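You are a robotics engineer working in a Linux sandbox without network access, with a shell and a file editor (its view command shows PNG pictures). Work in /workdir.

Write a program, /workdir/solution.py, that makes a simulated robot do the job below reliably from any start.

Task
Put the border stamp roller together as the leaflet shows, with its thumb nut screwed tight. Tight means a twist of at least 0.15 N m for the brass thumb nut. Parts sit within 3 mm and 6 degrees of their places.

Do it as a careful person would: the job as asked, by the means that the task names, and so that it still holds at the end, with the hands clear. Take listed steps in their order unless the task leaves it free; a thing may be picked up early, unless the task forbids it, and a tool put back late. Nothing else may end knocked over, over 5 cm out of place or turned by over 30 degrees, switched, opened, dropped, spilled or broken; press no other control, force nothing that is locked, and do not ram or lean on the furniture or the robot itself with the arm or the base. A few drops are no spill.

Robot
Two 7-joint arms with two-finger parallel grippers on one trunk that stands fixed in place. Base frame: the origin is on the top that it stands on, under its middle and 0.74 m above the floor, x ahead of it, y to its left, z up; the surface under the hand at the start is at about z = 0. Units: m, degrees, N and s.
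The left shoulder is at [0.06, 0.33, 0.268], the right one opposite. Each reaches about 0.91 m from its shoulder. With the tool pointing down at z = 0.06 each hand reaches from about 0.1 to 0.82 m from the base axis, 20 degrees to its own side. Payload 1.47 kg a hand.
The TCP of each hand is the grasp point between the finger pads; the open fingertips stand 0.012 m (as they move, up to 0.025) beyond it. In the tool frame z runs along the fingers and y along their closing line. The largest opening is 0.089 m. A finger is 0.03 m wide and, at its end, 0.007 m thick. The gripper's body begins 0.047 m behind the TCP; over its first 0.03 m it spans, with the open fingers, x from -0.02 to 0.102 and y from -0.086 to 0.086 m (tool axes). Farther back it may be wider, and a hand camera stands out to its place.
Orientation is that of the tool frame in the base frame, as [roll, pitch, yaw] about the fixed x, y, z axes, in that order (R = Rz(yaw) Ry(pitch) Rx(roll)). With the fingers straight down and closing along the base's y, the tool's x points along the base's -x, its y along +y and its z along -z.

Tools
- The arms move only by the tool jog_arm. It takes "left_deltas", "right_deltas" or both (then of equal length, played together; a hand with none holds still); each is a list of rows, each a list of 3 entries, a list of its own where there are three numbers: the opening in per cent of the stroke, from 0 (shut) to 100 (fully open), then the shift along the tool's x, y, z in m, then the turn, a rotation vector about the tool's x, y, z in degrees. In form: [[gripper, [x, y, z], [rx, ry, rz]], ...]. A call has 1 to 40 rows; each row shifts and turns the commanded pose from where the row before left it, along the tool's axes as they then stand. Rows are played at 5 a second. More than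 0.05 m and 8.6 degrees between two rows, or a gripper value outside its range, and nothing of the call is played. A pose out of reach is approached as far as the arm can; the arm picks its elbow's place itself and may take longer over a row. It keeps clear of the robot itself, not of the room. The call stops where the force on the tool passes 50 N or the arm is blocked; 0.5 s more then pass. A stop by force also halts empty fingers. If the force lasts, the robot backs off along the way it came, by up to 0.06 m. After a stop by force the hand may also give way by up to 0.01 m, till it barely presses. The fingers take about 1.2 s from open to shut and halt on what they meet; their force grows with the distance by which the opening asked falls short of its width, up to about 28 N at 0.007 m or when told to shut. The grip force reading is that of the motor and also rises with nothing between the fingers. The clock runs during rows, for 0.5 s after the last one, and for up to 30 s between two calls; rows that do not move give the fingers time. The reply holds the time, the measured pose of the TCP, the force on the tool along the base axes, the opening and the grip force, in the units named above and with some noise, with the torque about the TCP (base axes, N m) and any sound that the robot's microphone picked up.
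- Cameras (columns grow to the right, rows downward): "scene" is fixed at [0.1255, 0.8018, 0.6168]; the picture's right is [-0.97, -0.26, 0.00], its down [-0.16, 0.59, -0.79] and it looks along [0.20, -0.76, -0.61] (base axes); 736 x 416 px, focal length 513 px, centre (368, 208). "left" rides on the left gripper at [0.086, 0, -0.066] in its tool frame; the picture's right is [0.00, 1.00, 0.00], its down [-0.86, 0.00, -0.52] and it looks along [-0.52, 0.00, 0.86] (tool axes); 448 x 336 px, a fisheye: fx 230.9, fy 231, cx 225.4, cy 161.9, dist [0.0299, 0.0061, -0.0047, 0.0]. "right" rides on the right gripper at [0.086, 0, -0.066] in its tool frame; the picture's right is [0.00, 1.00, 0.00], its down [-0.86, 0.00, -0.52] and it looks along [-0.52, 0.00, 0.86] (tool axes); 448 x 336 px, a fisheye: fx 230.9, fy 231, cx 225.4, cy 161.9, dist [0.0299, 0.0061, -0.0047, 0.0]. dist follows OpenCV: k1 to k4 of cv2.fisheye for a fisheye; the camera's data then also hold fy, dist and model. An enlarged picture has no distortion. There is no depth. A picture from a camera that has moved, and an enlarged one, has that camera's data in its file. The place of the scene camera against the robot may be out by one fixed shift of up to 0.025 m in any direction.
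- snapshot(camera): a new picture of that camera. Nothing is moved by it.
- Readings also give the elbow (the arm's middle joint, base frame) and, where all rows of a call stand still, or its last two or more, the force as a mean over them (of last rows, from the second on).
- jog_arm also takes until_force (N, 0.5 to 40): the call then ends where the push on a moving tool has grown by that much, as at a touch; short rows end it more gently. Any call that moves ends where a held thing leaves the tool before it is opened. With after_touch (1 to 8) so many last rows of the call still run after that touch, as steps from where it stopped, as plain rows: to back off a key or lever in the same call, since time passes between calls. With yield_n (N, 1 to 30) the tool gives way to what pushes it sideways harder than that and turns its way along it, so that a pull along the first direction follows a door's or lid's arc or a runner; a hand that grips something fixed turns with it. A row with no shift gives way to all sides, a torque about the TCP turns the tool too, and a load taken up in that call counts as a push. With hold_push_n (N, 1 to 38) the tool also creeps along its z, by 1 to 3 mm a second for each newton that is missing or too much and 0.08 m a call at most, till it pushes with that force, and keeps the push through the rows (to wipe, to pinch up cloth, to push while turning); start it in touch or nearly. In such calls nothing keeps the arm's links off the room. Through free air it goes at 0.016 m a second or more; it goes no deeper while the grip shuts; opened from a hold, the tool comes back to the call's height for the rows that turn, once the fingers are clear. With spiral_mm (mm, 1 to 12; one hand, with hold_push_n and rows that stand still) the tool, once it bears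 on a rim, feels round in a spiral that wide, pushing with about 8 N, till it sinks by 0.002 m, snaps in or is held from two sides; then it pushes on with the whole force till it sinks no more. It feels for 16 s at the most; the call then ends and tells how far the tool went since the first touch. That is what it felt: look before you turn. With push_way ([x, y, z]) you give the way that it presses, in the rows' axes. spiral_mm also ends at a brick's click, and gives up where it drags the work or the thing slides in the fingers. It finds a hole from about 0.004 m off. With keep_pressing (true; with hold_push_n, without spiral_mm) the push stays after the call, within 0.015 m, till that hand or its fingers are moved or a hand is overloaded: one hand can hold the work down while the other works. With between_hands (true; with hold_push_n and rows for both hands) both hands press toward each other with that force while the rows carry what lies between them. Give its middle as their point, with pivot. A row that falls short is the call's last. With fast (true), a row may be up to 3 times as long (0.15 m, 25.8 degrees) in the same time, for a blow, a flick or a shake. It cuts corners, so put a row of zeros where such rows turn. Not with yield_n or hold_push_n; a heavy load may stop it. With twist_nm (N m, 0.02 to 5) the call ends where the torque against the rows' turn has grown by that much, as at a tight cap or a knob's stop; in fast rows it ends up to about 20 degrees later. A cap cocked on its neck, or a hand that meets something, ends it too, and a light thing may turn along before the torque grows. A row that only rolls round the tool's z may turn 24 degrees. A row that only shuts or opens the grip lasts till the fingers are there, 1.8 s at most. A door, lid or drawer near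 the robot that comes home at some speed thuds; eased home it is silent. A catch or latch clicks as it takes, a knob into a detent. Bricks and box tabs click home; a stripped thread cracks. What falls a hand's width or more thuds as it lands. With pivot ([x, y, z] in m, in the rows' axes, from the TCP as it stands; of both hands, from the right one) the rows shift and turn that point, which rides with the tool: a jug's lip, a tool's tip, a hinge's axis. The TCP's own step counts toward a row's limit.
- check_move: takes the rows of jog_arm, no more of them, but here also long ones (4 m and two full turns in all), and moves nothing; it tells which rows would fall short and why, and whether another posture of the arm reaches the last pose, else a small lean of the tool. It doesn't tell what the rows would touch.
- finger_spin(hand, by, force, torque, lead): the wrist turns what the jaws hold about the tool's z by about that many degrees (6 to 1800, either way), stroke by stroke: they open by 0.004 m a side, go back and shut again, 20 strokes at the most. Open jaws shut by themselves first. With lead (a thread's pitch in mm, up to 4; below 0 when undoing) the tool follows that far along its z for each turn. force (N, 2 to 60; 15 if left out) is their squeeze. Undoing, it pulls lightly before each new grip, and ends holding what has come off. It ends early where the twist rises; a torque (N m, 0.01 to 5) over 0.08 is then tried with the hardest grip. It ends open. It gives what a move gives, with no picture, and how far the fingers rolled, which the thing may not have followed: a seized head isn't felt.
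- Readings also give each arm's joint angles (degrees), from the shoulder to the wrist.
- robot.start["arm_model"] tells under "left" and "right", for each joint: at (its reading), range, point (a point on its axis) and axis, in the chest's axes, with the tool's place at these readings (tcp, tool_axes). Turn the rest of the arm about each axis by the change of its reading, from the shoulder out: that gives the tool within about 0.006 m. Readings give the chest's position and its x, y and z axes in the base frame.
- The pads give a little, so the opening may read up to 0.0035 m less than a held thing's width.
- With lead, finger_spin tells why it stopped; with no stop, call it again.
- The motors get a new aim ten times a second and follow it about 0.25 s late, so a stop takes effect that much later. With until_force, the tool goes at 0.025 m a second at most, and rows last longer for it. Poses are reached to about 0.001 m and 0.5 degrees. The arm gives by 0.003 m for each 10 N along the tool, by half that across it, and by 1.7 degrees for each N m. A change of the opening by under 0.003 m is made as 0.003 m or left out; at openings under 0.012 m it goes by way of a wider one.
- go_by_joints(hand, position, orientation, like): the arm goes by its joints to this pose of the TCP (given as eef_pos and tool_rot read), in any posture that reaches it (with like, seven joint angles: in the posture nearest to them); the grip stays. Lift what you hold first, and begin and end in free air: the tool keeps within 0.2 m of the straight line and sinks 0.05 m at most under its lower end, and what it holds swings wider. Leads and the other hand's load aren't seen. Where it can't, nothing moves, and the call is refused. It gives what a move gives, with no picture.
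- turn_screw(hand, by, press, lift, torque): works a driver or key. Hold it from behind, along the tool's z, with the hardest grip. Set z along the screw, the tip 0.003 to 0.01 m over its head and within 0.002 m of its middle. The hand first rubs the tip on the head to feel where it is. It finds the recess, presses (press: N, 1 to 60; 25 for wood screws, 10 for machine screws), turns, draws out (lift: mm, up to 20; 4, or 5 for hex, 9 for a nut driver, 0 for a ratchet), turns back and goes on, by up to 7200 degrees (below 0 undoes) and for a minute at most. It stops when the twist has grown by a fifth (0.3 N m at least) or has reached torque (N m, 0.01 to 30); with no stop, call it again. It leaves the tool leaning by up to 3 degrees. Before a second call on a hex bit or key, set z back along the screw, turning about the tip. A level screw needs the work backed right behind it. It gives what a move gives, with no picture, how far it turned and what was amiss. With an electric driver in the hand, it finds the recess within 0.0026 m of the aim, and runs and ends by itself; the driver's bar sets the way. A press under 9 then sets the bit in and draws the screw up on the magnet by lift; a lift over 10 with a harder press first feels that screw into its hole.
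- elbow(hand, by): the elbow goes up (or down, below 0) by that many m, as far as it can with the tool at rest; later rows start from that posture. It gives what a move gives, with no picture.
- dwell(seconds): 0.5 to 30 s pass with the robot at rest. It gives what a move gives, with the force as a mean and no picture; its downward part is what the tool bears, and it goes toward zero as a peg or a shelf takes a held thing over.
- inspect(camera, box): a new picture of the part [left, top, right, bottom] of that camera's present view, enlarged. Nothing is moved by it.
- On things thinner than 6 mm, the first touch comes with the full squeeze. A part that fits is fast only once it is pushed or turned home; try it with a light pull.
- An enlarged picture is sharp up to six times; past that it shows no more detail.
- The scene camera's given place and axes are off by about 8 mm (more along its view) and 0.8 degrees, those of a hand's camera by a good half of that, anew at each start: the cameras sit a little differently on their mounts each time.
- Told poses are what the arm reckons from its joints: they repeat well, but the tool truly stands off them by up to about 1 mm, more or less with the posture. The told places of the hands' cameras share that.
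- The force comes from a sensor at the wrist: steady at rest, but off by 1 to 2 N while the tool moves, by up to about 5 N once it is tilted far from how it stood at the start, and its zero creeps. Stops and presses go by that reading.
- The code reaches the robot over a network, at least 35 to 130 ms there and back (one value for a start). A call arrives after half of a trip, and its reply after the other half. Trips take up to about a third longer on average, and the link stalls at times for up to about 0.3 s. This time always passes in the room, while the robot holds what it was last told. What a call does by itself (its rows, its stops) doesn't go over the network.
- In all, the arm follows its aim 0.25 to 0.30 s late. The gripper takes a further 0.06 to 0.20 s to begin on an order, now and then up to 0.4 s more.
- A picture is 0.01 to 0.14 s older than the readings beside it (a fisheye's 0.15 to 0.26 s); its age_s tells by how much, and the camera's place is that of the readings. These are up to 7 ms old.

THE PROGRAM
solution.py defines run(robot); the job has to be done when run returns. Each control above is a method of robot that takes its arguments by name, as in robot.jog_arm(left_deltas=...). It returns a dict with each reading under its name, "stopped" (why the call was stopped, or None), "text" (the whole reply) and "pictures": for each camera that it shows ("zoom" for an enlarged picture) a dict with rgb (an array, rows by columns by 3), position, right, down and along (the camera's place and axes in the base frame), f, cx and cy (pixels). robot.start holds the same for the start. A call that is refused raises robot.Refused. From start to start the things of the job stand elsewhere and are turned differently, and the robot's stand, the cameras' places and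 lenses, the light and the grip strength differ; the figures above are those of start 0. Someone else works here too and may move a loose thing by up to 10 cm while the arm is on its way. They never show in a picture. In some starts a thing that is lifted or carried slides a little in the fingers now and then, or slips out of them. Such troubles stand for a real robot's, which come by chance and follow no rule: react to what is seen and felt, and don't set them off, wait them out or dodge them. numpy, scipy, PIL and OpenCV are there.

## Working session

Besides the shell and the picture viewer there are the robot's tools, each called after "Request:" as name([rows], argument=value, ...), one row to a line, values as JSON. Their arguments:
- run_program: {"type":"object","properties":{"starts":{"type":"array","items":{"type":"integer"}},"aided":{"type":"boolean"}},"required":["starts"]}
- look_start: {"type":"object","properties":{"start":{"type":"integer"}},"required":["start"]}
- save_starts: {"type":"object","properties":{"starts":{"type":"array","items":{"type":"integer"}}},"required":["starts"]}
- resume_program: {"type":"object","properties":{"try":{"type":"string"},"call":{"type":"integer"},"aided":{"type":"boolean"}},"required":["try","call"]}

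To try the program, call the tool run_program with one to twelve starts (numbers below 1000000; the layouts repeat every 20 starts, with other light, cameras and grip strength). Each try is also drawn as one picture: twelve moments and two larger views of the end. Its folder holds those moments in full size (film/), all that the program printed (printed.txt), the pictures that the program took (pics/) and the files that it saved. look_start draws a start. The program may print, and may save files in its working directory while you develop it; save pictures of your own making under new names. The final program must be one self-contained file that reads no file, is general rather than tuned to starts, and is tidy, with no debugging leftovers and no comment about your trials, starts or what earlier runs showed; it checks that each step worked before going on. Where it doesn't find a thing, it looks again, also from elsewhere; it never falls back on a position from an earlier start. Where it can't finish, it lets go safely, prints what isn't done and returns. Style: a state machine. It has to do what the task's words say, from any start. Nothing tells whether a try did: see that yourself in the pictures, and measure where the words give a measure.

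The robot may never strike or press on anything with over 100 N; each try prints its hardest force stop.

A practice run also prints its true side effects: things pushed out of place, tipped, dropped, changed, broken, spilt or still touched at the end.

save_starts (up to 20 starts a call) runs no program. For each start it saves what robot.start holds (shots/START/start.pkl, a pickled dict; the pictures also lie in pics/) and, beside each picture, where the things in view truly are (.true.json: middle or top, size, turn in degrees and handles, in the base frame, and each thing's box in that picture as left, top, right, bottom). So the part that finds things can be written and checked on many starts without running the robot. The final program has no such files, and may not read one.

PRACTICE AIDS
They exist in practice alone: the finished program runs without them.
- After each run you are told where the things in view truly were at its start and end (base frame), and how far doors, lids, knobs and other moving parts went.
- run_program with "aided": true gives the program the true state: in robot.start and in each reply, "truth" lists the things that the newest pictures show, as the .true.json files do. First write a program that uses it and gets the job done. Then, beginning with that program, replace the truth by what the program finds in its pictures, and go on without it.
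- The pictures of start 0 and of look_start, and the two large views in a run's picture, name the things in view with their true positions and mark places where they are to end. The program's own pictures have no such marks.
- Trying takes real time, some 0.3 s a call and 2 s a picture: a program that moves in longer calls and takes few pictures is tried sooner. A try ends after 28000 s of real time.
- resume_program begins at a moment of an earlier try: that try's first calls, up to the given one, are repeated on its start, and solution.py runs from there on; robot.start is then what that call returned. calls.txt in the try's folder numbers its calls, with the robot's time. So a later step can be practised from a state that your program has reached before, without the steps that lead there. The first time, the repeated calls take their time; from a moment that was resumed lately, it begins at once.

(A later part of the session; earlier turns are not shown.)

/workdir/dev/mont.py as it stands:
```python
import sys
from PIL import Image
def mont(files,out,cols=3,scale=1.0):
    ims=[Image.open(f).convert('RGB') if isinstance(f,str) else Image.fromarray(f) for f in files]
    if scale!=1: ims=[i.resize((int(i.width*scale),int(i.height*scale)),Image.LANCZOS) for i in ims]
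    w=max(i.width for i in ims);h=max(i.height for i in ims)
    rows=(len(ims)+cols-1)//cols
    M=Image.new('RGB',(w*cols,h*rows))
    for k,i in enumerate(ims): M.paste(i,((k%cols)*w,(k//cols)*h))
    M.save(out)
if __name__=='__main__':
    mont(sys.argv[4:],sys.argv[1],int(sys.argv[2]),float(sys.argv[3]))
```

View /workdir/dev/a.png

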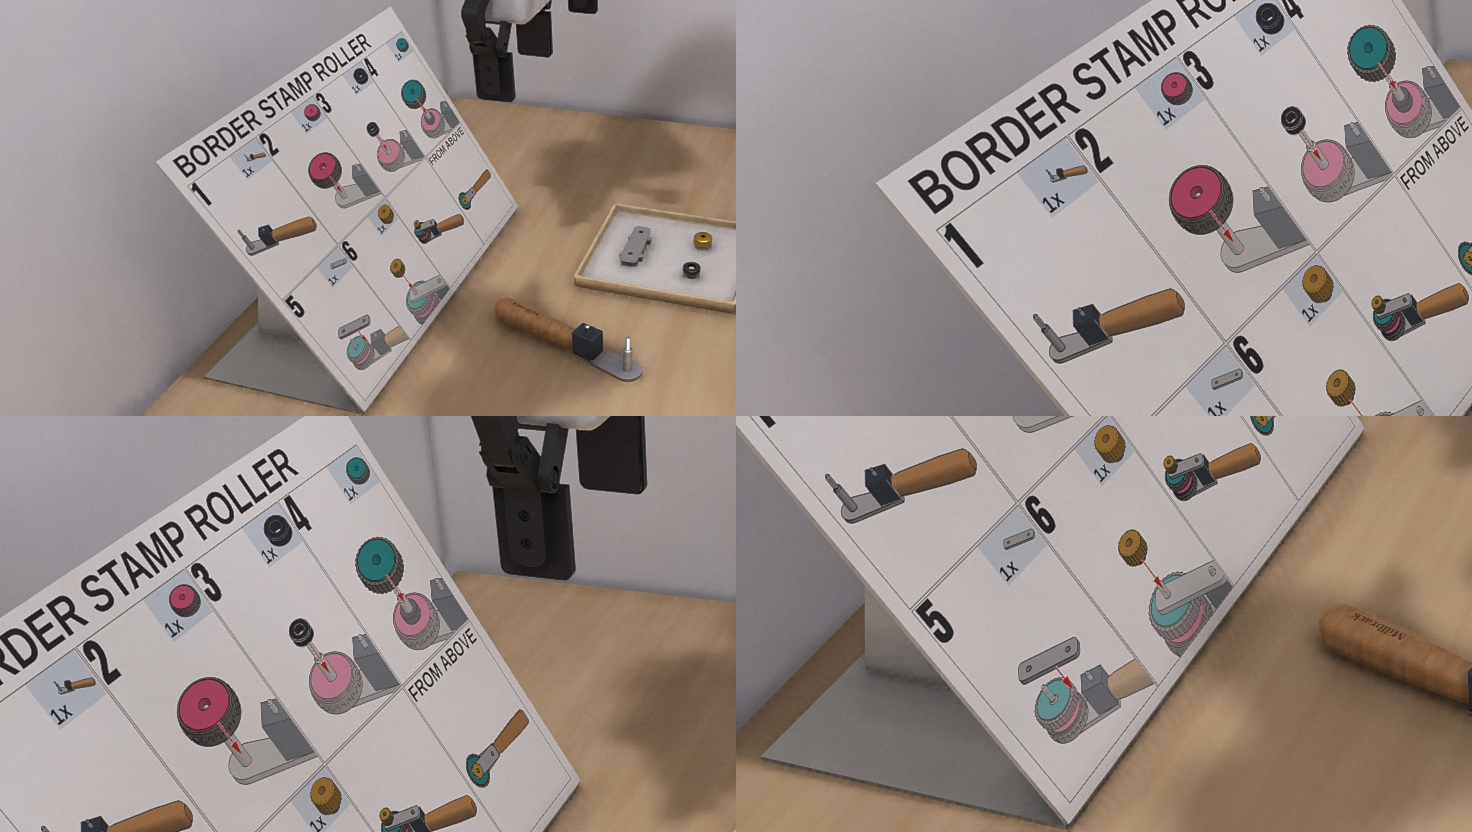

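View /workdir/dev/b.png

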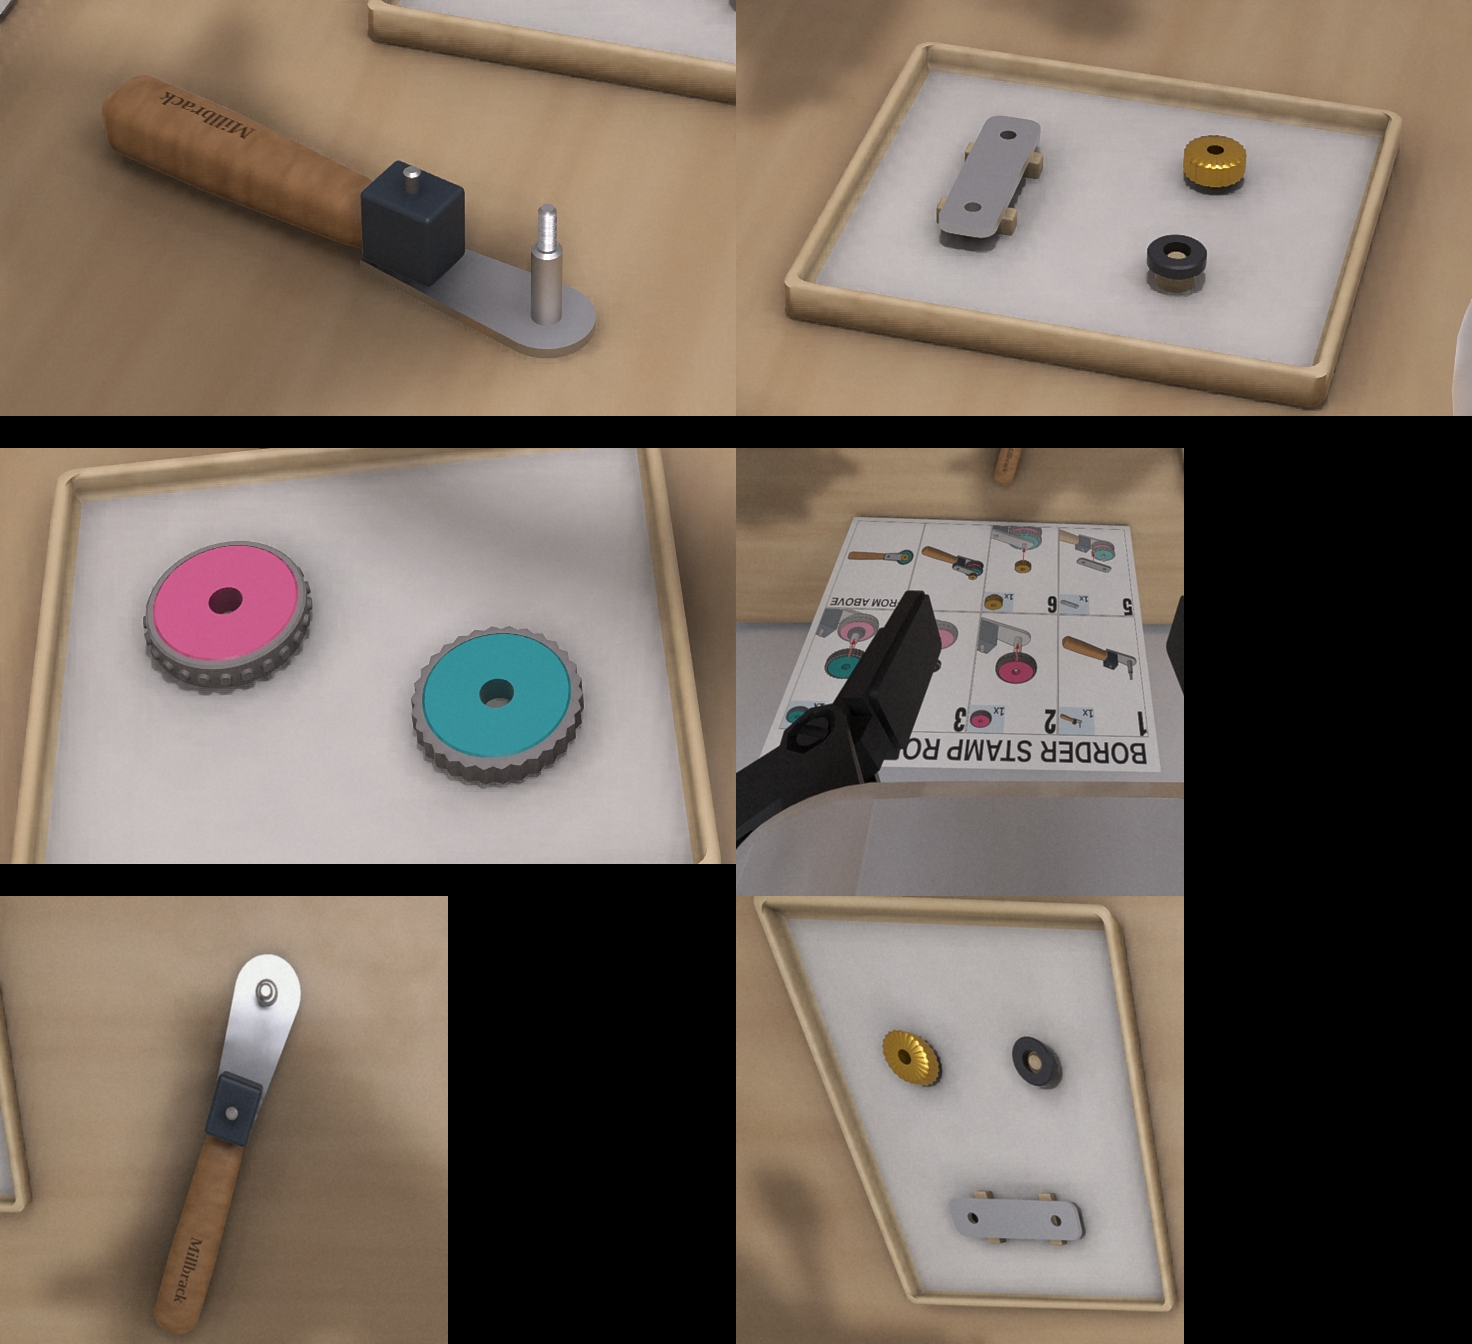

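```bash
cd /workdir; ls shots/1 shots/1/pics; cat > dev/ov.py <<'EOF'
import pickle,json,sys
sys.path.insert(0,'dev')
from mont import mont
import numpy as np
S=[pickle.load(open(f'shots/{i}/start.pkl','rb')) for i in range(20)]
for i in range(20):
    T={}
    for c in ['scene','left','right']:
        for t in json.load(open(f'shots/{i}/pics/000_{c}.true.json'))['things']: T[t['name']]=t
    print(i,S[i]['left_eef_pos'],S[i]['right_eef_pos'],S[i]['chest position'],S[i]['pictures']['scene']['position'],S[i]['pictures']['scene']['along'])
    for n,t in T.items(): print('   ',n,t['centre'],t['size'],t['yaw'],t['foot_top_z'])
mont([s['pictures']['scene']['rgb'] for s in S[:10]],'dev/a.png',2)
mont([s['pictures']['scene']['rgb'] for s in S[10:]],'dev/b.png',2)
EOF
python3 dev/ov.py
```

```text
shots/1:
pics
start.pkl

shots/1/pics:
000_left.json
000_left.png
000_left.true.json
000_right.json
000_right.png
000_right.true.json
000_scene.json
000_scene.png
000_scene.true.json
0 [0.3641, 0.143, 0.3389] [0.3704, -0.1261, 0.3207] [-0.0001, 0.0002, 0.268] [0.1255 0.8018 0.6168] [ 0.2026 -0.7631 -0.6137]
    roller handle [0.343, 0.107, 0.025] [0.194, 0.032, 0.049] -19.0 [0.0, 0.049]
    pink stamp wheel [0.386, 0.385, 0.012] [0.052, 0.052, 0.012] -67.0 [0.006, 0.018]
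    black spacer [0.232, -0.051, 0.017] [0.022, 0.022, 0.006] -91.0 [0.014, 0.02]
    teal stamp wheel [0.293, 0.395, 0.011] [0.052, 0.052, 0.01] -67.0 [0.006, 0.016]
    steel side plate [0.311, -0.088, 0.016] [0.078, 0.022, 0.004] -91.0 [0.014, 0.018]
    brass thumb nut [0.23, -0.121, 0.013] [0.024, 0.024, 0.014] -91.0 [0.006, 0.02]
    roller fittings tray [0.266, -0.087, 0.009] [0.18, 0.2, 0.017] -91.0 [0.0, 0.017]
    roller leaflet [0.597, 0.052, 0.133] [0.42, 0.193, 0.265] -92.0 [0.0, 0.265]
    stamp wheel tray [0.338, 0.392, 0.008] [0.18, 0.2, 0.016] -67.0 [0.0, 0.016]
1 [0.3437, 0.1874, 0.3544] [0.4484, -0.1158, 0.2759] [0.0001, 0.0001, 0.268] [-0.038   0.1998  0.8814] [ 0.4024 -0.0665 -0.913 ]
    roller handle [0.264, 0.119, 0.025] [0.194, 0.032, 0.049] -1.0 [0.0, 0.049]
    pink stamp wheel [0.318, 0.333, 0.012] [0.052, 0.052, 0.012] -101.0 [0.006, 0.018]
    black spacer [0.256, -0.012, 0.017] [0.022, 0.022, 0.006] -83.0 [0.014, 0.02]
    teal stamp wheel [0.246, 0.393, 0.011] [0.052, 0.052, 0.01] -101.0 [0.006, 0.016]
    steel side plate [0.34, -0.038, 0.016] [0.078, 0.022, 0.004] -83.0 [0.014, 0.018]
    brass thumb nut [0.264, -0.082, 0.013] [0.024, 0.024, 0.014] -83.0 [0.006, 0.02]
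    roller fittings tray [0.295, -0.043, 0.009] [0.18, 0.2, 0.017] -83.0 [0.0, 0.017]
    roller leaflet [0.584, 0.158, 0.133] [0.42, 0.193, 0.265] -99.0 [0.0, 0.265]
    stamp wheel tray [0.282, 0.366, 0.008] [0.18, 0.2, 0.016] -101.0 [0.0, 0.016]
2 [0.3696, 0.1302, 0.3489] [0.3955, -0.2404, 0.3408] [0.0002, 0.0001, 0.268] [-0.0088 -0.1587  0.9504] [ 0.2857  0.1274 -0.9498]
    roller handle [0.27, 0.061, 0.025] [0.194, 0.032, 0.049] 71.0 [0.0, 0.049]
    pink stamp wheel [0.293, 0.266, 0.012] [0.052, 0.052, 0.012] -89.0 [0.006, 0.018]
    black spacer [0.194, -0.144, 0.017] [0.022, 0.022, 0.006] -79.0 [0.014, 0.02]
    teal stamp wheel [0.21, 0.31, 0.011] [0.052, 0.052, 0.01] -89.0 [0.006, 0.016]
    steel side plate [0.279, -0.164, 0.016] [0.078, 0.022, 0.004] -79.0 [0.014, 0.018]
    brass thumb nut [0.207, -0.213, 0.013] [0.024, 0.024, 0.014] -79.0 [0.006, 0.02]
    roller leaflet [0.487, 0.03, 0.133] [0.42, 0.193, 0.265] -94.0 [0.0, 0.265]
    roller fittings tray [0.235, -0.172, 0.009] [0.18, 0.2, 0.017] -79.0 [0.0, 0.017]
    stamp wheel tray [0.251, 0.29, 0.008] [0.18, 0.2, 0.016] -89.0 [0.0, 0.016]
3 [0.4084, 0.2179, 0.2629] [0.3879, -0.0527, 0.3216] [-0.0, -0.0001, 0.2679] [-0.0955 -0.2386  0.8117] [ 0.3535  0.4239 -0.8339]
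    roller handle [0.183, 0.177, 0.025] [0.194, 0.032, 0.049] -71.0 [0.0, 0.049]
    pink stamp wheel [0.31, 0.386, 0.012] [0.052, 0.052, 0.012] -81.0 [0.006, 0.018]
    black spacer [0.203, -0.053, 0.017] [0.022, 0.022, 0.006] -115.0 [0.014, 0.02]
    teal stamp wheel [0.222, 0.417, 0.011] [0.052, 0.052, 0.01] -81.0 [0.006, 0.016]
    steel side plate [0.26, -0.118, 0.016] [0.078, 0.022, 0.004] -115.0 [0.014, 0.018]
    brass thumb nut [0.173, -0.116, 0.013] [0.024, 0.024, 0.014] -115.0 [0.006, 0.02]
    roller leaflet [0.474, 0.071, 0.133] [0.42, 0.193, 0.265] -90.0 [0.0, 0.265]
    stamp wheel tray [0.264, 0.404, 0.008] [0.18, 0.2, 0.016] -81.0 [0.0, 0.016]
    roller fittings tray [0.22, -0.099, 0.009] [0.18, 0.2, 0.017] -115.0 [0.0, 0.017]
4 [0.4323, 0.1657, 0.2744] [0.3741, -0.116, 0.3533] [-0.0, -0.0002, 0.268] [0.1181 0.0588 0.959 ] [ 0.1191  0.0383 -0.9921]
    roller handle [0.341, 0.151, 0.025] [0.194, 0.032, 0.049] -55.0 [0.0, 0.049]
    pink stamp wheel [0.364, 0.376, 0.012] [0.052, 0.052, 0.012] -100.0 [0.006, 0.018]
    black spacer [0.302, -0.117, 0.017] [0.022, 0.022, 0.006] -62.0 [0.014, 0.02]
    teal stamp wheel [0.29, 0.435, 0.011] [0.052, 0.052, 0.01] -100.0 [0.006, 0.016]
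    steel side plate [0.389, -0.11, 0.016] [0.078, 0.022, 0.004] -62.0 [0.014, 0.018]
    brass thumb nut [0.335, -0.179, 0.013] [0.024, 0.024, 0.014] -62.0 [0.006, 0.02]
    roller leaflet [0.605, 0.097, 0.133] [0.42, 0.193, 0.265] -89.0 [0.0, 0.265]
    roller fittings tray [0.35, -0.131, 0.009] [0.18, 0.2, 0.017] -62.0 [0.0, 0.017]
    stamp wheel tray [0.326, 0.408, 0.008] [0.18, 0.2, 0.016] -100.0 [0.0, 0.016]
5 [0.3897, 0.0391, 0.2817] [0.3729, -0.2743, 0.3235] [-0.0001, -0.0001, 0.268] [-0.0068  0.1205  0.9385] [ 0.2405 -0.2116 -0.9473]
    roller handle [0.272, 0.074, 0.025] [0.194, 0.032, 0.049] 10.0 [0.0, 0.049]
    pink stamp wheel [0.307, 0.282, 0.012] [0.052, 0.052, 0.012] -80.0 [0.006, 0.018]
    black spacer [0.224, -0.218, 0.017] [0.022, 0.022, 0.006] -68.0 [0.014, 0.02]
    teal stamp wheel [0.219, 0.312, 0.011] [0.052, 0.052, 0.01] -80.0 [0.006, 0.016]
    steel side plate [0.312, -0.22, 0.016] [0.078, 0.022, 0.004] -68.0 [0.014, 0.018]
    brass thumb nut [0.251, -0.283, 0.013] [0.024, 0.024, 0.014] -68.0 [0.006, 0.02]
    roller leaflet [0.518, -0.059, 0.133] [0.42, 0.193, 0.265] -89.0 [0.0, 0.265]
    roller fittings tray [0.27, -0.237, 0.009] [0.18, 0.2, 0.017] -68.0 [0.0, 0.017]
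    stamp wheel tray [0.262, 0.299, 0.008] [0.18, 0.2, 0.016] -80.0 [0.0, 0.016]
6 [0.3989, 0.2348, 0.327] [0.4556, -0.0801, 0.2601] [0.0, 0.0002, 0.2678] [-0.162   0.0663  1.2092] [ 0.3909  0.0595 -0.9185]
    roller handle [0.337, 0.193, 0.025] [0.194, 0.032, 0.049] -153.0 [0.0, 0.049]
    pink stamp wheel [0.41, 0.341, 0.012] [0.052, 0.052, 0.012] -99.0 [0.006, 0.018]
    black spacer [0.248, -0.066, 0.017] [0.022, 0.022, 0.006] -69.0 [0.014, 0.02]
    teal stamp wheel [0.336, 0.399, 0.011] [0.052, 0.052, 0.01] -99.0 [0.006, 0.016]
    steel side plate [0.336, -0.069, 0.016] [0.078, 0.022, 0.004] -69.0 [0.014, 0.018]
    brass thumb nut [0.274, -0.131, 0.013] [0.024, 0.024, 0.014] -69.0 [0.006, 0.02]
    roller fittings tray [0.294, -0.086, 0.009] [0.18, 0.2, 0.017] -69.0 [0.0, 0.017]
    roller leaflet [0.6, 0.158, 0.133] [0.42, 0.193, 0.265] -89.0 [0.0, 0.265]
    stamp wheel tray [0.372, 0.373, 0.008] [0.18, 0.2, 0.016] -99.0 [0.0, 0.016]
7 [0.3834, 0.0821, 0.3533] [0.42, -0.3295, 0.2557] [0.0001, -0.0001, 0.2681] [-0.0038  0.646   0.6615] [ 0.4093 -0.6205 -0.669 ]
    roller handle [0.228, 0.053, 0.025] [0.194, 0.032, 0.049] 25.0 [0.0, 0.049]
    pink stamp wheel [0.354, 0.273, 0.012] [0.052, 0.052, 0.012] -100.0 [0.006, 0.018]
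    black spacer [0.264, -0.135, 0.017] [0.022, 0.022, 0.006] -89.0 [0.014, 0.02]
    teal stamp wheel [0.281, 0.331, 0.011] [0.052, 0.052, 0.01] -100.0 [0.006, 0.016]
    steel side plate [0.345, -0.17, 0.016] [0.078, 0.022, 0.004] -89.0 [0.014, 0.018]
    brass thumb nut [0.265, -0.205, 0.013] [0.024, 0.024, 0.014] -89.0 [0.006, 0.02]
    roller leaflet [0.547, 0.112, 0.133] [0.42, 0.193, 0.265] -91.0 [0.0, 0.265]
    roller fittings tray [0.3, -0.17, 0.009] [0.18, 0.2, 0.017] -89.0 [0.0, 0.017]
    stamp wheel tray [0.317, 0.305, 0.008] [0.18, 0.2, 0.016] -100.0 [0.0, 0.016]
8 [0.428, 0.1759, 0.2521] [0.4203, -0.1938, 0.2976] [0.0001, 0.0, 0.2679] [-0.1561 -0.303   0.7144] [ 0.5942  0.3995 -0.6981]
    roller handle [0.351, 0.114, 0.025] [0.194, 0.032, 0.049] 17.0 [0.0, 0.049]
    pink stamp wheel [0.399, 0.338, 0.012] [0.052, 0.052, 0.012] -101.0 [0.006, 0.018]
    black spacer [0.252, -0.085, 0.017] [0.022, 0.022, 0.006] -120.0 [0.014, 0.02]
    teal stamp wheel [0.327, 0.397, 0.011] [0.052, 0.052, 0.01] -101.0 [0.006, 0.016]
    steel side plate [0.304, -0.155, 0.016] [0.078, 0.022, 0.004] -120.0 [0.014, 0.018]
    brass thumb nut [0.217, -0.145, 0.013] [0.024, 0.024, 0.014] -120.0 [0.006, 0.02]
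    roller leaflet [0.596, 0.147, 0.133] [0.42, 0.193, 0.265] -90.0 [0.0, 0.265]
    stamp wheel tray [0.362, 0.37, 0.008] [0.18, 0.2, 0.016] -101.0 [0.0, 0.016]
    roller fittings tray [0.265, -0.133, 0.009] [0.18, 0.2, 0.017] -120.0 [0.0, 0.017]
9 [0.411, 0.3029, 0.2814] [0.3853, -0.0704, 0.3393] [-0.0, 0.0, 0.2681] [0.0093 0.1811 0.9081] [ 0.3326 -0.0592 -0.9412]
    roller handle [0.323, 0.201, 0.025] [0.194, 0.032, 0.049] 33.0 [0.0, 0.049]
    pink stamp wheel [0.385, 0.397, 0.012] [0.052, 0.052, 0.012] -91.0 [0.006, 0.018]
    black spacer [0.246, -0.023, 0.017] [0.022, 0.022, 0.006] -99.0 [0.014, 0.02]
    teal stamp wheel [0.304, 0.443, 0.011] [0.052, 0.052, 0.01] -91.0 [0.006, 0.016]
    steel side plate [0.319, -0.07, 0.016] [0.078, 0.022, 0.004] -99.0 [0.014, 0.018]
    brass thumb nut [0.235, -0.092, 0.013] [0.024, 0.024, 0.014] -99.0 [0.006, 0.02]
    roller leaflet [0.607, 0.166, 0.133] [0.42, 0.193, 0.265] -89.0 [0.0, 0.265]
    stamp wheel tray [0.343, 0.422, 0.008] [0.18, 0.2, 0.016] -91.0 [0.0, 0.016]
    roller fittings tray [0.275, -0.063, 0.009] [0.18, 0.2, 0.017] -99.0 [0.0, 0.017]
    iron type holder [0.34, 0.64, 0.011] [0.211, 0.084, 0.021] -90.0 [0.0, 0.021]
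10 [0.4235, 0.188, 0.2639] [0.3648, -0.1415, 0.3161] [-0.0003, -0.0001, 0.2679] [-0.1013  0.1391  1.2214] [ 0.3397 -0.0574 -0.9388]
    roller handle [0.316, 0.088, 0.025] [0.194, 0.032, 0.049] -29.0 [0.0, 0.049]
    pink stamp wheel [0.365, 0.274, 0.012] [0.052, 0.052, 0.012] -90.0 [0.006, 0.018]
    black spacer [0.284, -0.097, 0.017] [0.022, 0.022, 0.006] -82.0 [0.014, 0.02]
    teal stamp wheel [0.283, 0.319, 0.011] [0.052, 0.052, 0.01] -90.0 [0.006, 0.016]
    steel side plate [0.368, -0.12, 0.016] [0.078, 0.022, 0.004] -82.0 [0.014, 0.018]
    brass thumb nut [0.295, -0.166, 0.013] [0.024, 0.024, 0.014] -82.0 [0.006, 0.02]
    roller leaflet [0.555, 0.074, 0.133] [0.42, 0.193, 0.265] -91.0 [0.0, 0.265]
    stamp wheel tray [0.323, 0.299, 0.008] [0.18, 0.2, 0.016] -90.0 [0.0, 0.016]
    roller fittings tray [0.324, -0.126, 0.009] [0.18, 0.2, 0.017] -82.0 [0.0, 0.017]
11 [0.4282, 0.1744, 0.287] [0.3603, -0.1522, 0.3487] [-0.0002, 0.0, 0.2679] [0.0028 0.0435 0.9243] [ 0.2298  0.0592 -0.9714]
    roller handle [0.27, 0.128, 0.025] [0.194, 0.032, 0.049] -167.0 [0.0, 0.049]
    pink stamp wheel [0.314, 0.341, 0.012] [0.052, 0.052, 0.012] -75.0 [0.006, 0.018]
    black spacer [0.201, -0.112, 0.017] [0.022, 0.022, 0.006] -56.0 [0.014, 0.02]
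    teal stamp wheel [0.223, 0.364, 0.011] [0.052, 0.052, 0.01] -75.0 [0.006, 0.016]
    steel side plate [0.287, -0.097, 0.016] [0.078, 0.022, 0.004] -56.0 [0.014, 0.018]
    brass thumb nut [0.24, -0.17, 0.013] [0.024, 0.024, 0.014] -56.0 [0.006, 0.02]
    roller leaflet [0.5, 0.14, 0.133] [0.42, 0.193, 0.265] -90.0 [0.0, 0.265]
    roller fittings tray [0.25, -0.122, 0.009] [0.18, 0.2, 0.017] -56.0 [0.0, 0.017]
    stamp wheel tray [0.267, 0.355, 0.008] [0.18, 0.2, 0.016] -75.0 [0.0, 0.016]
12 [0.3812, 0.2632, 0.3543] [0.3714, -0.1244, 0.3303] [-0.0002, -0.0001, 0.2681] [-0.067  -0.255   0.8093] [ 0.4086  0.4134 -0.8137]
    roller handle [0.294, 0.172, 0.025] [0.194, 0.032, 0.049] 100.0 [0.0, 0.049]
    pink stamp wheel [0.271, 0.378, 0.012] [0.052, 0.052, 0.012] -93.0 [0.006, 0.018]
    black spacer [0.22, -0.075, 0.017] [0.022, 0.022, 0.006] -94.0 [0.014, 0.02]
    teal stamp wheel [0.191, 0.427, 0.011] [0.052, 0.052, 0.01] -93.0 [0.006, 0.016]
    steel side plate [0.297, -0.116, 0.016] [0.078, 0.022, 0.004] -94.0 [0.014, 0.018]
    brass thumb nut [0.215, -0.145, 0.013] [0.024, 0.024, 0.014] -94.0 [0.006, 0.02]
    roller leaflet [0.496, 0.072, 0.133] [0.42, 0.193, 0.265] -86.0 [0.0, 0.265]
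    roller fittings tray [0.252, -0.113, 0.009] [0.18, 0.2, 0.017] -94.0 [0.0, 0.017]
    stamp wheel tray [0.23, 0.405, 0.008] [0.18, 0.2, 0.016] -93.0 [0.0, 0.016]
13 [0.4305, 0.171, 0.261] [0.4397, -0.1447, 0.2764] [0.0, 0.0, 0.268] [0.0963 0.7382 0.5997] [ 0.22   -0.7601 -0.6115]
    roller handle [0.254, 0.102, 0.025] [0.194, 0.032, 0.049] 89.0 [0.0, 0.049]
    pink stamp wheel [0.313, 0.302, 0.012] [0.052, 0.052, 0.012] -94.0 [0.006, 0.018]
    black spacer [0.276, -0.084, 0.017] [0.022, 0.022, 0.006] -98.0 [0.014, 0.02]
    teal stamp wheel [0.234, 0.352, 0.011] [0.052, 0.052, 0.01] -94.0 [0.006, 0.016]
    steel side plate [0.35, -0.13, 0.016] [0.078, 0.022, 0.004] -98.0 [0.014, 0.018]
    brass thumb nut [0.266, -0.153, 0.013] [0.024, 0.024, 0.014] -98.0 [0.006, 0.02]
    roller leaflet [0.545, 0.062, 0.133] [0.42, 0.193, 0.265] -92.0 [0.0, 0.265]
    roller fittings tray [0.305, -0.124, 0.009] [0.18, 0.2, 0.017] -98.0 [0.0, 0.017]
    stamp wheel tray [0.273, 0.33, 0.008] [0.18, 0.2, 0.016] -94.0 [0.0, 0.016]
14 [0.4268, 0.179, 0.2615] [0.4357, -0.1584, 0.2496] [-0.0, -0.0001, 0.268] [0.1043 0.2237 0.906 ] [ 0.2358 -0.1714 -0.9566]
    roller handle [0.34, 0.135, 0.025] [0.194, 0.032, 0.049] -18.0 [0.0, 0.049]
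    pink stamp wheel [0.344, 0.334, 0.012] [0.052, 0.052, 0.012] -87.0 [0.006, 0.018]
    black spacer [0.304, -0.028, 0.017] [0.022, 0.022, 0.006] -123.0 [0.014, 0.02]
    teal stamp wheel [0.26, 0.375, 0.011] [0.052, 0.052, 0.01] -87.0 [0.006, 0.016]
    steel side plate [0.352, -0.101, 0.016] [0.078, 0.022, 0.004] -123.0 [0.014, 0.018]
    brass thumb nut [0.266, -0.087, 0.013] [0.024, 0.024, 0.014] -123.0 [0.006, 0.02]
    roller leaflet [0.603, 0.157, 0.133] [0.42, 0.193, 0.265] -87.0 [0.0, 0.265]
    roller fittings tray [0.314, -0.077, 0.009] [0.18, 0.2, 0.017] -123.0 [0.0, 0.017]
    stamp wheel tray [0.301, 0.357, 0.008] [0.18, 0.2, 0.016] -87.0 [0.0, 0.016]
15 [0.4436, 0.1311, 0.2885] [0.3967, -0.2393, 0.2738] [-0.0001, -0.0001, 0.268] [-0.0598  0.07    0.8981] [ 0.3894 -0.0476 -0.9198]
    roller handle [0.425, 0.056, 0.025] [0.194, 0.032, 0.049] -83.0 [0.0, 0.049]
    pink stamp wheel [0.339, 0.274, 0.012] [0.052, 0.052, 0.012] -79.0 [0.006, 0.018]
    black spacer [0.215, -0.089, 0.017] [0.022, 0.022, 0.006] -76.0 [0.014, 0.02]
    teal stamp wheel [0.25, 0.303, 0.011] [0.052, 0.052, 0.01] -79.0 [0.006, 0.016]
    steel side plate [0.301, -0.104, 0.016] [0.078, 0.022, 0.004] -76.0 [0.014, 0.018]
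    brass thumb nut [0.231, -0.157, 0.013] [0.024, 0.024, 0.014] -76.0 [0.006, 0.02]
    roller leaflet [0.569, 0.082, 0.133] [0.42, 0.193, 0.265] -91.0 [0.0, 0.265]
    roller fittings tray [0.257, -0.115, 0.009] [0.18, 0.2, 0.017] -76.0 [0.0, 0.017]
    stamp wheel tray [0.293, 0.291, 0.008] [0.18, 0.2, 0.016] -79.0 [0.0, 0.016]
16 [0.3842, 0.0767, 0.3332] [0.3467, -0.182, 0.3395] [-0.0001, -0.0002, 0.268] [0.0994 0.0707 0.937 ] [ 0.1753 -0.0643 -0.9824]
    roller handle [0.243, 0.077, 0.025] [0.194, 0.032, 0.049] -15.0 [0.0, 0.049]
    pink stamp wheel [0.282, 0.282, 0.012] [0.052, 0.052, 0.012] -93.0 [0.006, 0.018]
    black spacer [0.217, -0.094, 0.017] [0.022, 0.022, 0.006] -120.0 [0.014, 0.02]
    teal stamp wheel [0.202, 0.331, 0.011] [0.052, 0.052, 0.01] -93.0 [0.006, 0.016]
    steel side plate [0.269, -0.164, 0.016] [0.078, 0.022, 0.004] -120.0 [0.014, 0.018]
    brass thumb nut [0.182, -0.155, 0.013] [0.024, 0.024, 0.014] -120.0 [0.006, 0.02]
    roller leaflet [0.566, 0.037, 0.133] [0.42, 0.193, 0.265] -90.0 [0.0, 0.265]
    roller fittings tray [0.23, -0.142, 0.009] [0.18, 0.2, 0.017] -120.0 [0.0, 0.017]
    stamp wheel tray [0.241, 0.309, 0.008] [0.18, 0.2, 0.016] -93.0 [0.0, 0.016]
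17 [0.37, 0.1277, 0.3325] [0.4112, -0.213, 0.2617] [0.0001, -0.0, 0.268] [-0.019  -0.0744  0.9313] [ 0.3021  0.0852 -0.9495]
    roller handle [0.282, 0.101, 0.025] [0.194, 0.032, 0.049] -50.0 [0.0, 0.049]
    pink stamp wheel [0.406, 0.359, 0.012] [0.052, 0.052, 0.012] -84.0 [0.006, 0.018]
    black spacer [0.212, -0.093, 0.017] [0.022, 0.022, 0.006] -81.0 [0.014, 0.02]
    teal stamp wheel [0.32, 0.396, 0.011] [0.052, 0.052, 0.01] -84.0 [0.006, 0.016]
    steel side plate [0.296, -0.114, 0.016] [0.078, 0.022, 0.004] -81.0 [0.014, 0.018]
    brass thumb nut [0.223, -0.162, 0.013] [0.024, 0.024, 0.014] -81.0 [0.006, 0.02]
    roller leaflet [0.528, 0.013, 0.133] [0.42, 0.193, 0.265] -100.0 [0.0, 0.265]
    roller fittings tray [0.252, -0.122, 0.009] [0.18, 0.2, 0.017] -81.0 [0.0, 0.017]
    stamp wheel tray [0.362, 0.38, 0.008] [0.18, 0.2, 0.016] -84.0 [0.0, 0.016]
18 [0.3609, 0.1536, 0.3516] [0.3981, -0.2359, 0.3457] [0.0001, 0.0001, 0.268] [ 0.0362 -0.0473  0.9009] [ 0.315   0.058  -0.9473]
    roller handle [0.368, 0.079, 0.025] [0.194, 0.032, 0.049] -145.0 [0.0, 0.049]
    pink stamp wheel [0.342, 0.306, 0.012] [0.052, 0.052, 0.012] -75.0 [0.006, 0.018]
    black spacer [0.328, -0.101, 0.017] [0.022, 0.022, 0.006] -96.0 [0.014, 0.02]
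    teal stamp wheel [0.251, 0.327, 0.011] [0.052, 0.052, 0.01] -75.0 [0.006, 0.016]
    steel side plate [0.404, -0.144, 0.016] [0.078, 0.022, 0.004] -96.0 [0.014, 0.018]
    brass thumb nut [0.32, -0.171, 0.013] [0.024, 0.024, 0.014] -96.0 [0.006, 0.02]
    roller fittings tray [0.359, -0.139, 0.009] [0.18, 0.2, 0.017] -96.0 [0.0, 0.017]
    roller leaflet [0.607, 0.123, 0.133] [0.42, 0.193, 0.265] -87.0 [0.0, 0.265]
    stamp wheel tray [0.295, 0.319, 0.008] [0.18, 0.2, 0.016] -75.0 [0.0, 0.016]
19 [0.3628, 0.1463, 0.3162] [0.3674, -0.1363, 0.3339] [-0.0002, 0.0001, 0.268] [ 0.0191 -0.0011  0.8981] [ 0.2805  0.0886 -0.9557]
    roller handle [0.275, 0.11, 0.025] [0.194, 0.032, 0.049] -6.0 [0.0, 0.049]
    pink stamp wheel [0.371, 0.314, 0.012] [0.052, 0.052, 0.012] -104.0 [0.006, 0.018]
    black spacer [0.319, -0.061, 0.017] [0.022, 0.022, 0.006] -96.0 [0.014, 0.02]
    teal stamp wheel [0.302, 0.377, 0.011] [0.052, 0.052, 0.01] -104.0 [0.006, 0.016]
    steel side plate [0.395, -0.104, 0.016] [0.078, 0.022, 0.004] -96.0 [0.014, 0.018]
    brass thumb nut [0.311, -0.13, 0.013] [0.024, 0.024, 0.014] -96.0 [0.006, 0.02]
    roller leaflet [0.593, 0.086, 0.133] [0.42, 0.193, 0.265] -85.0 [0.0, 0.265]
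    roller fittings tray [0.35, -0.099, 0.009] [0.18, 0.2, 0.017] -96.0 [0.0, 0.017]
    stamp wheel tray [0.336, 0.348, 0.008] [0.18, 0.2, 0.016] -104.0 [0.0, 0.016]
```

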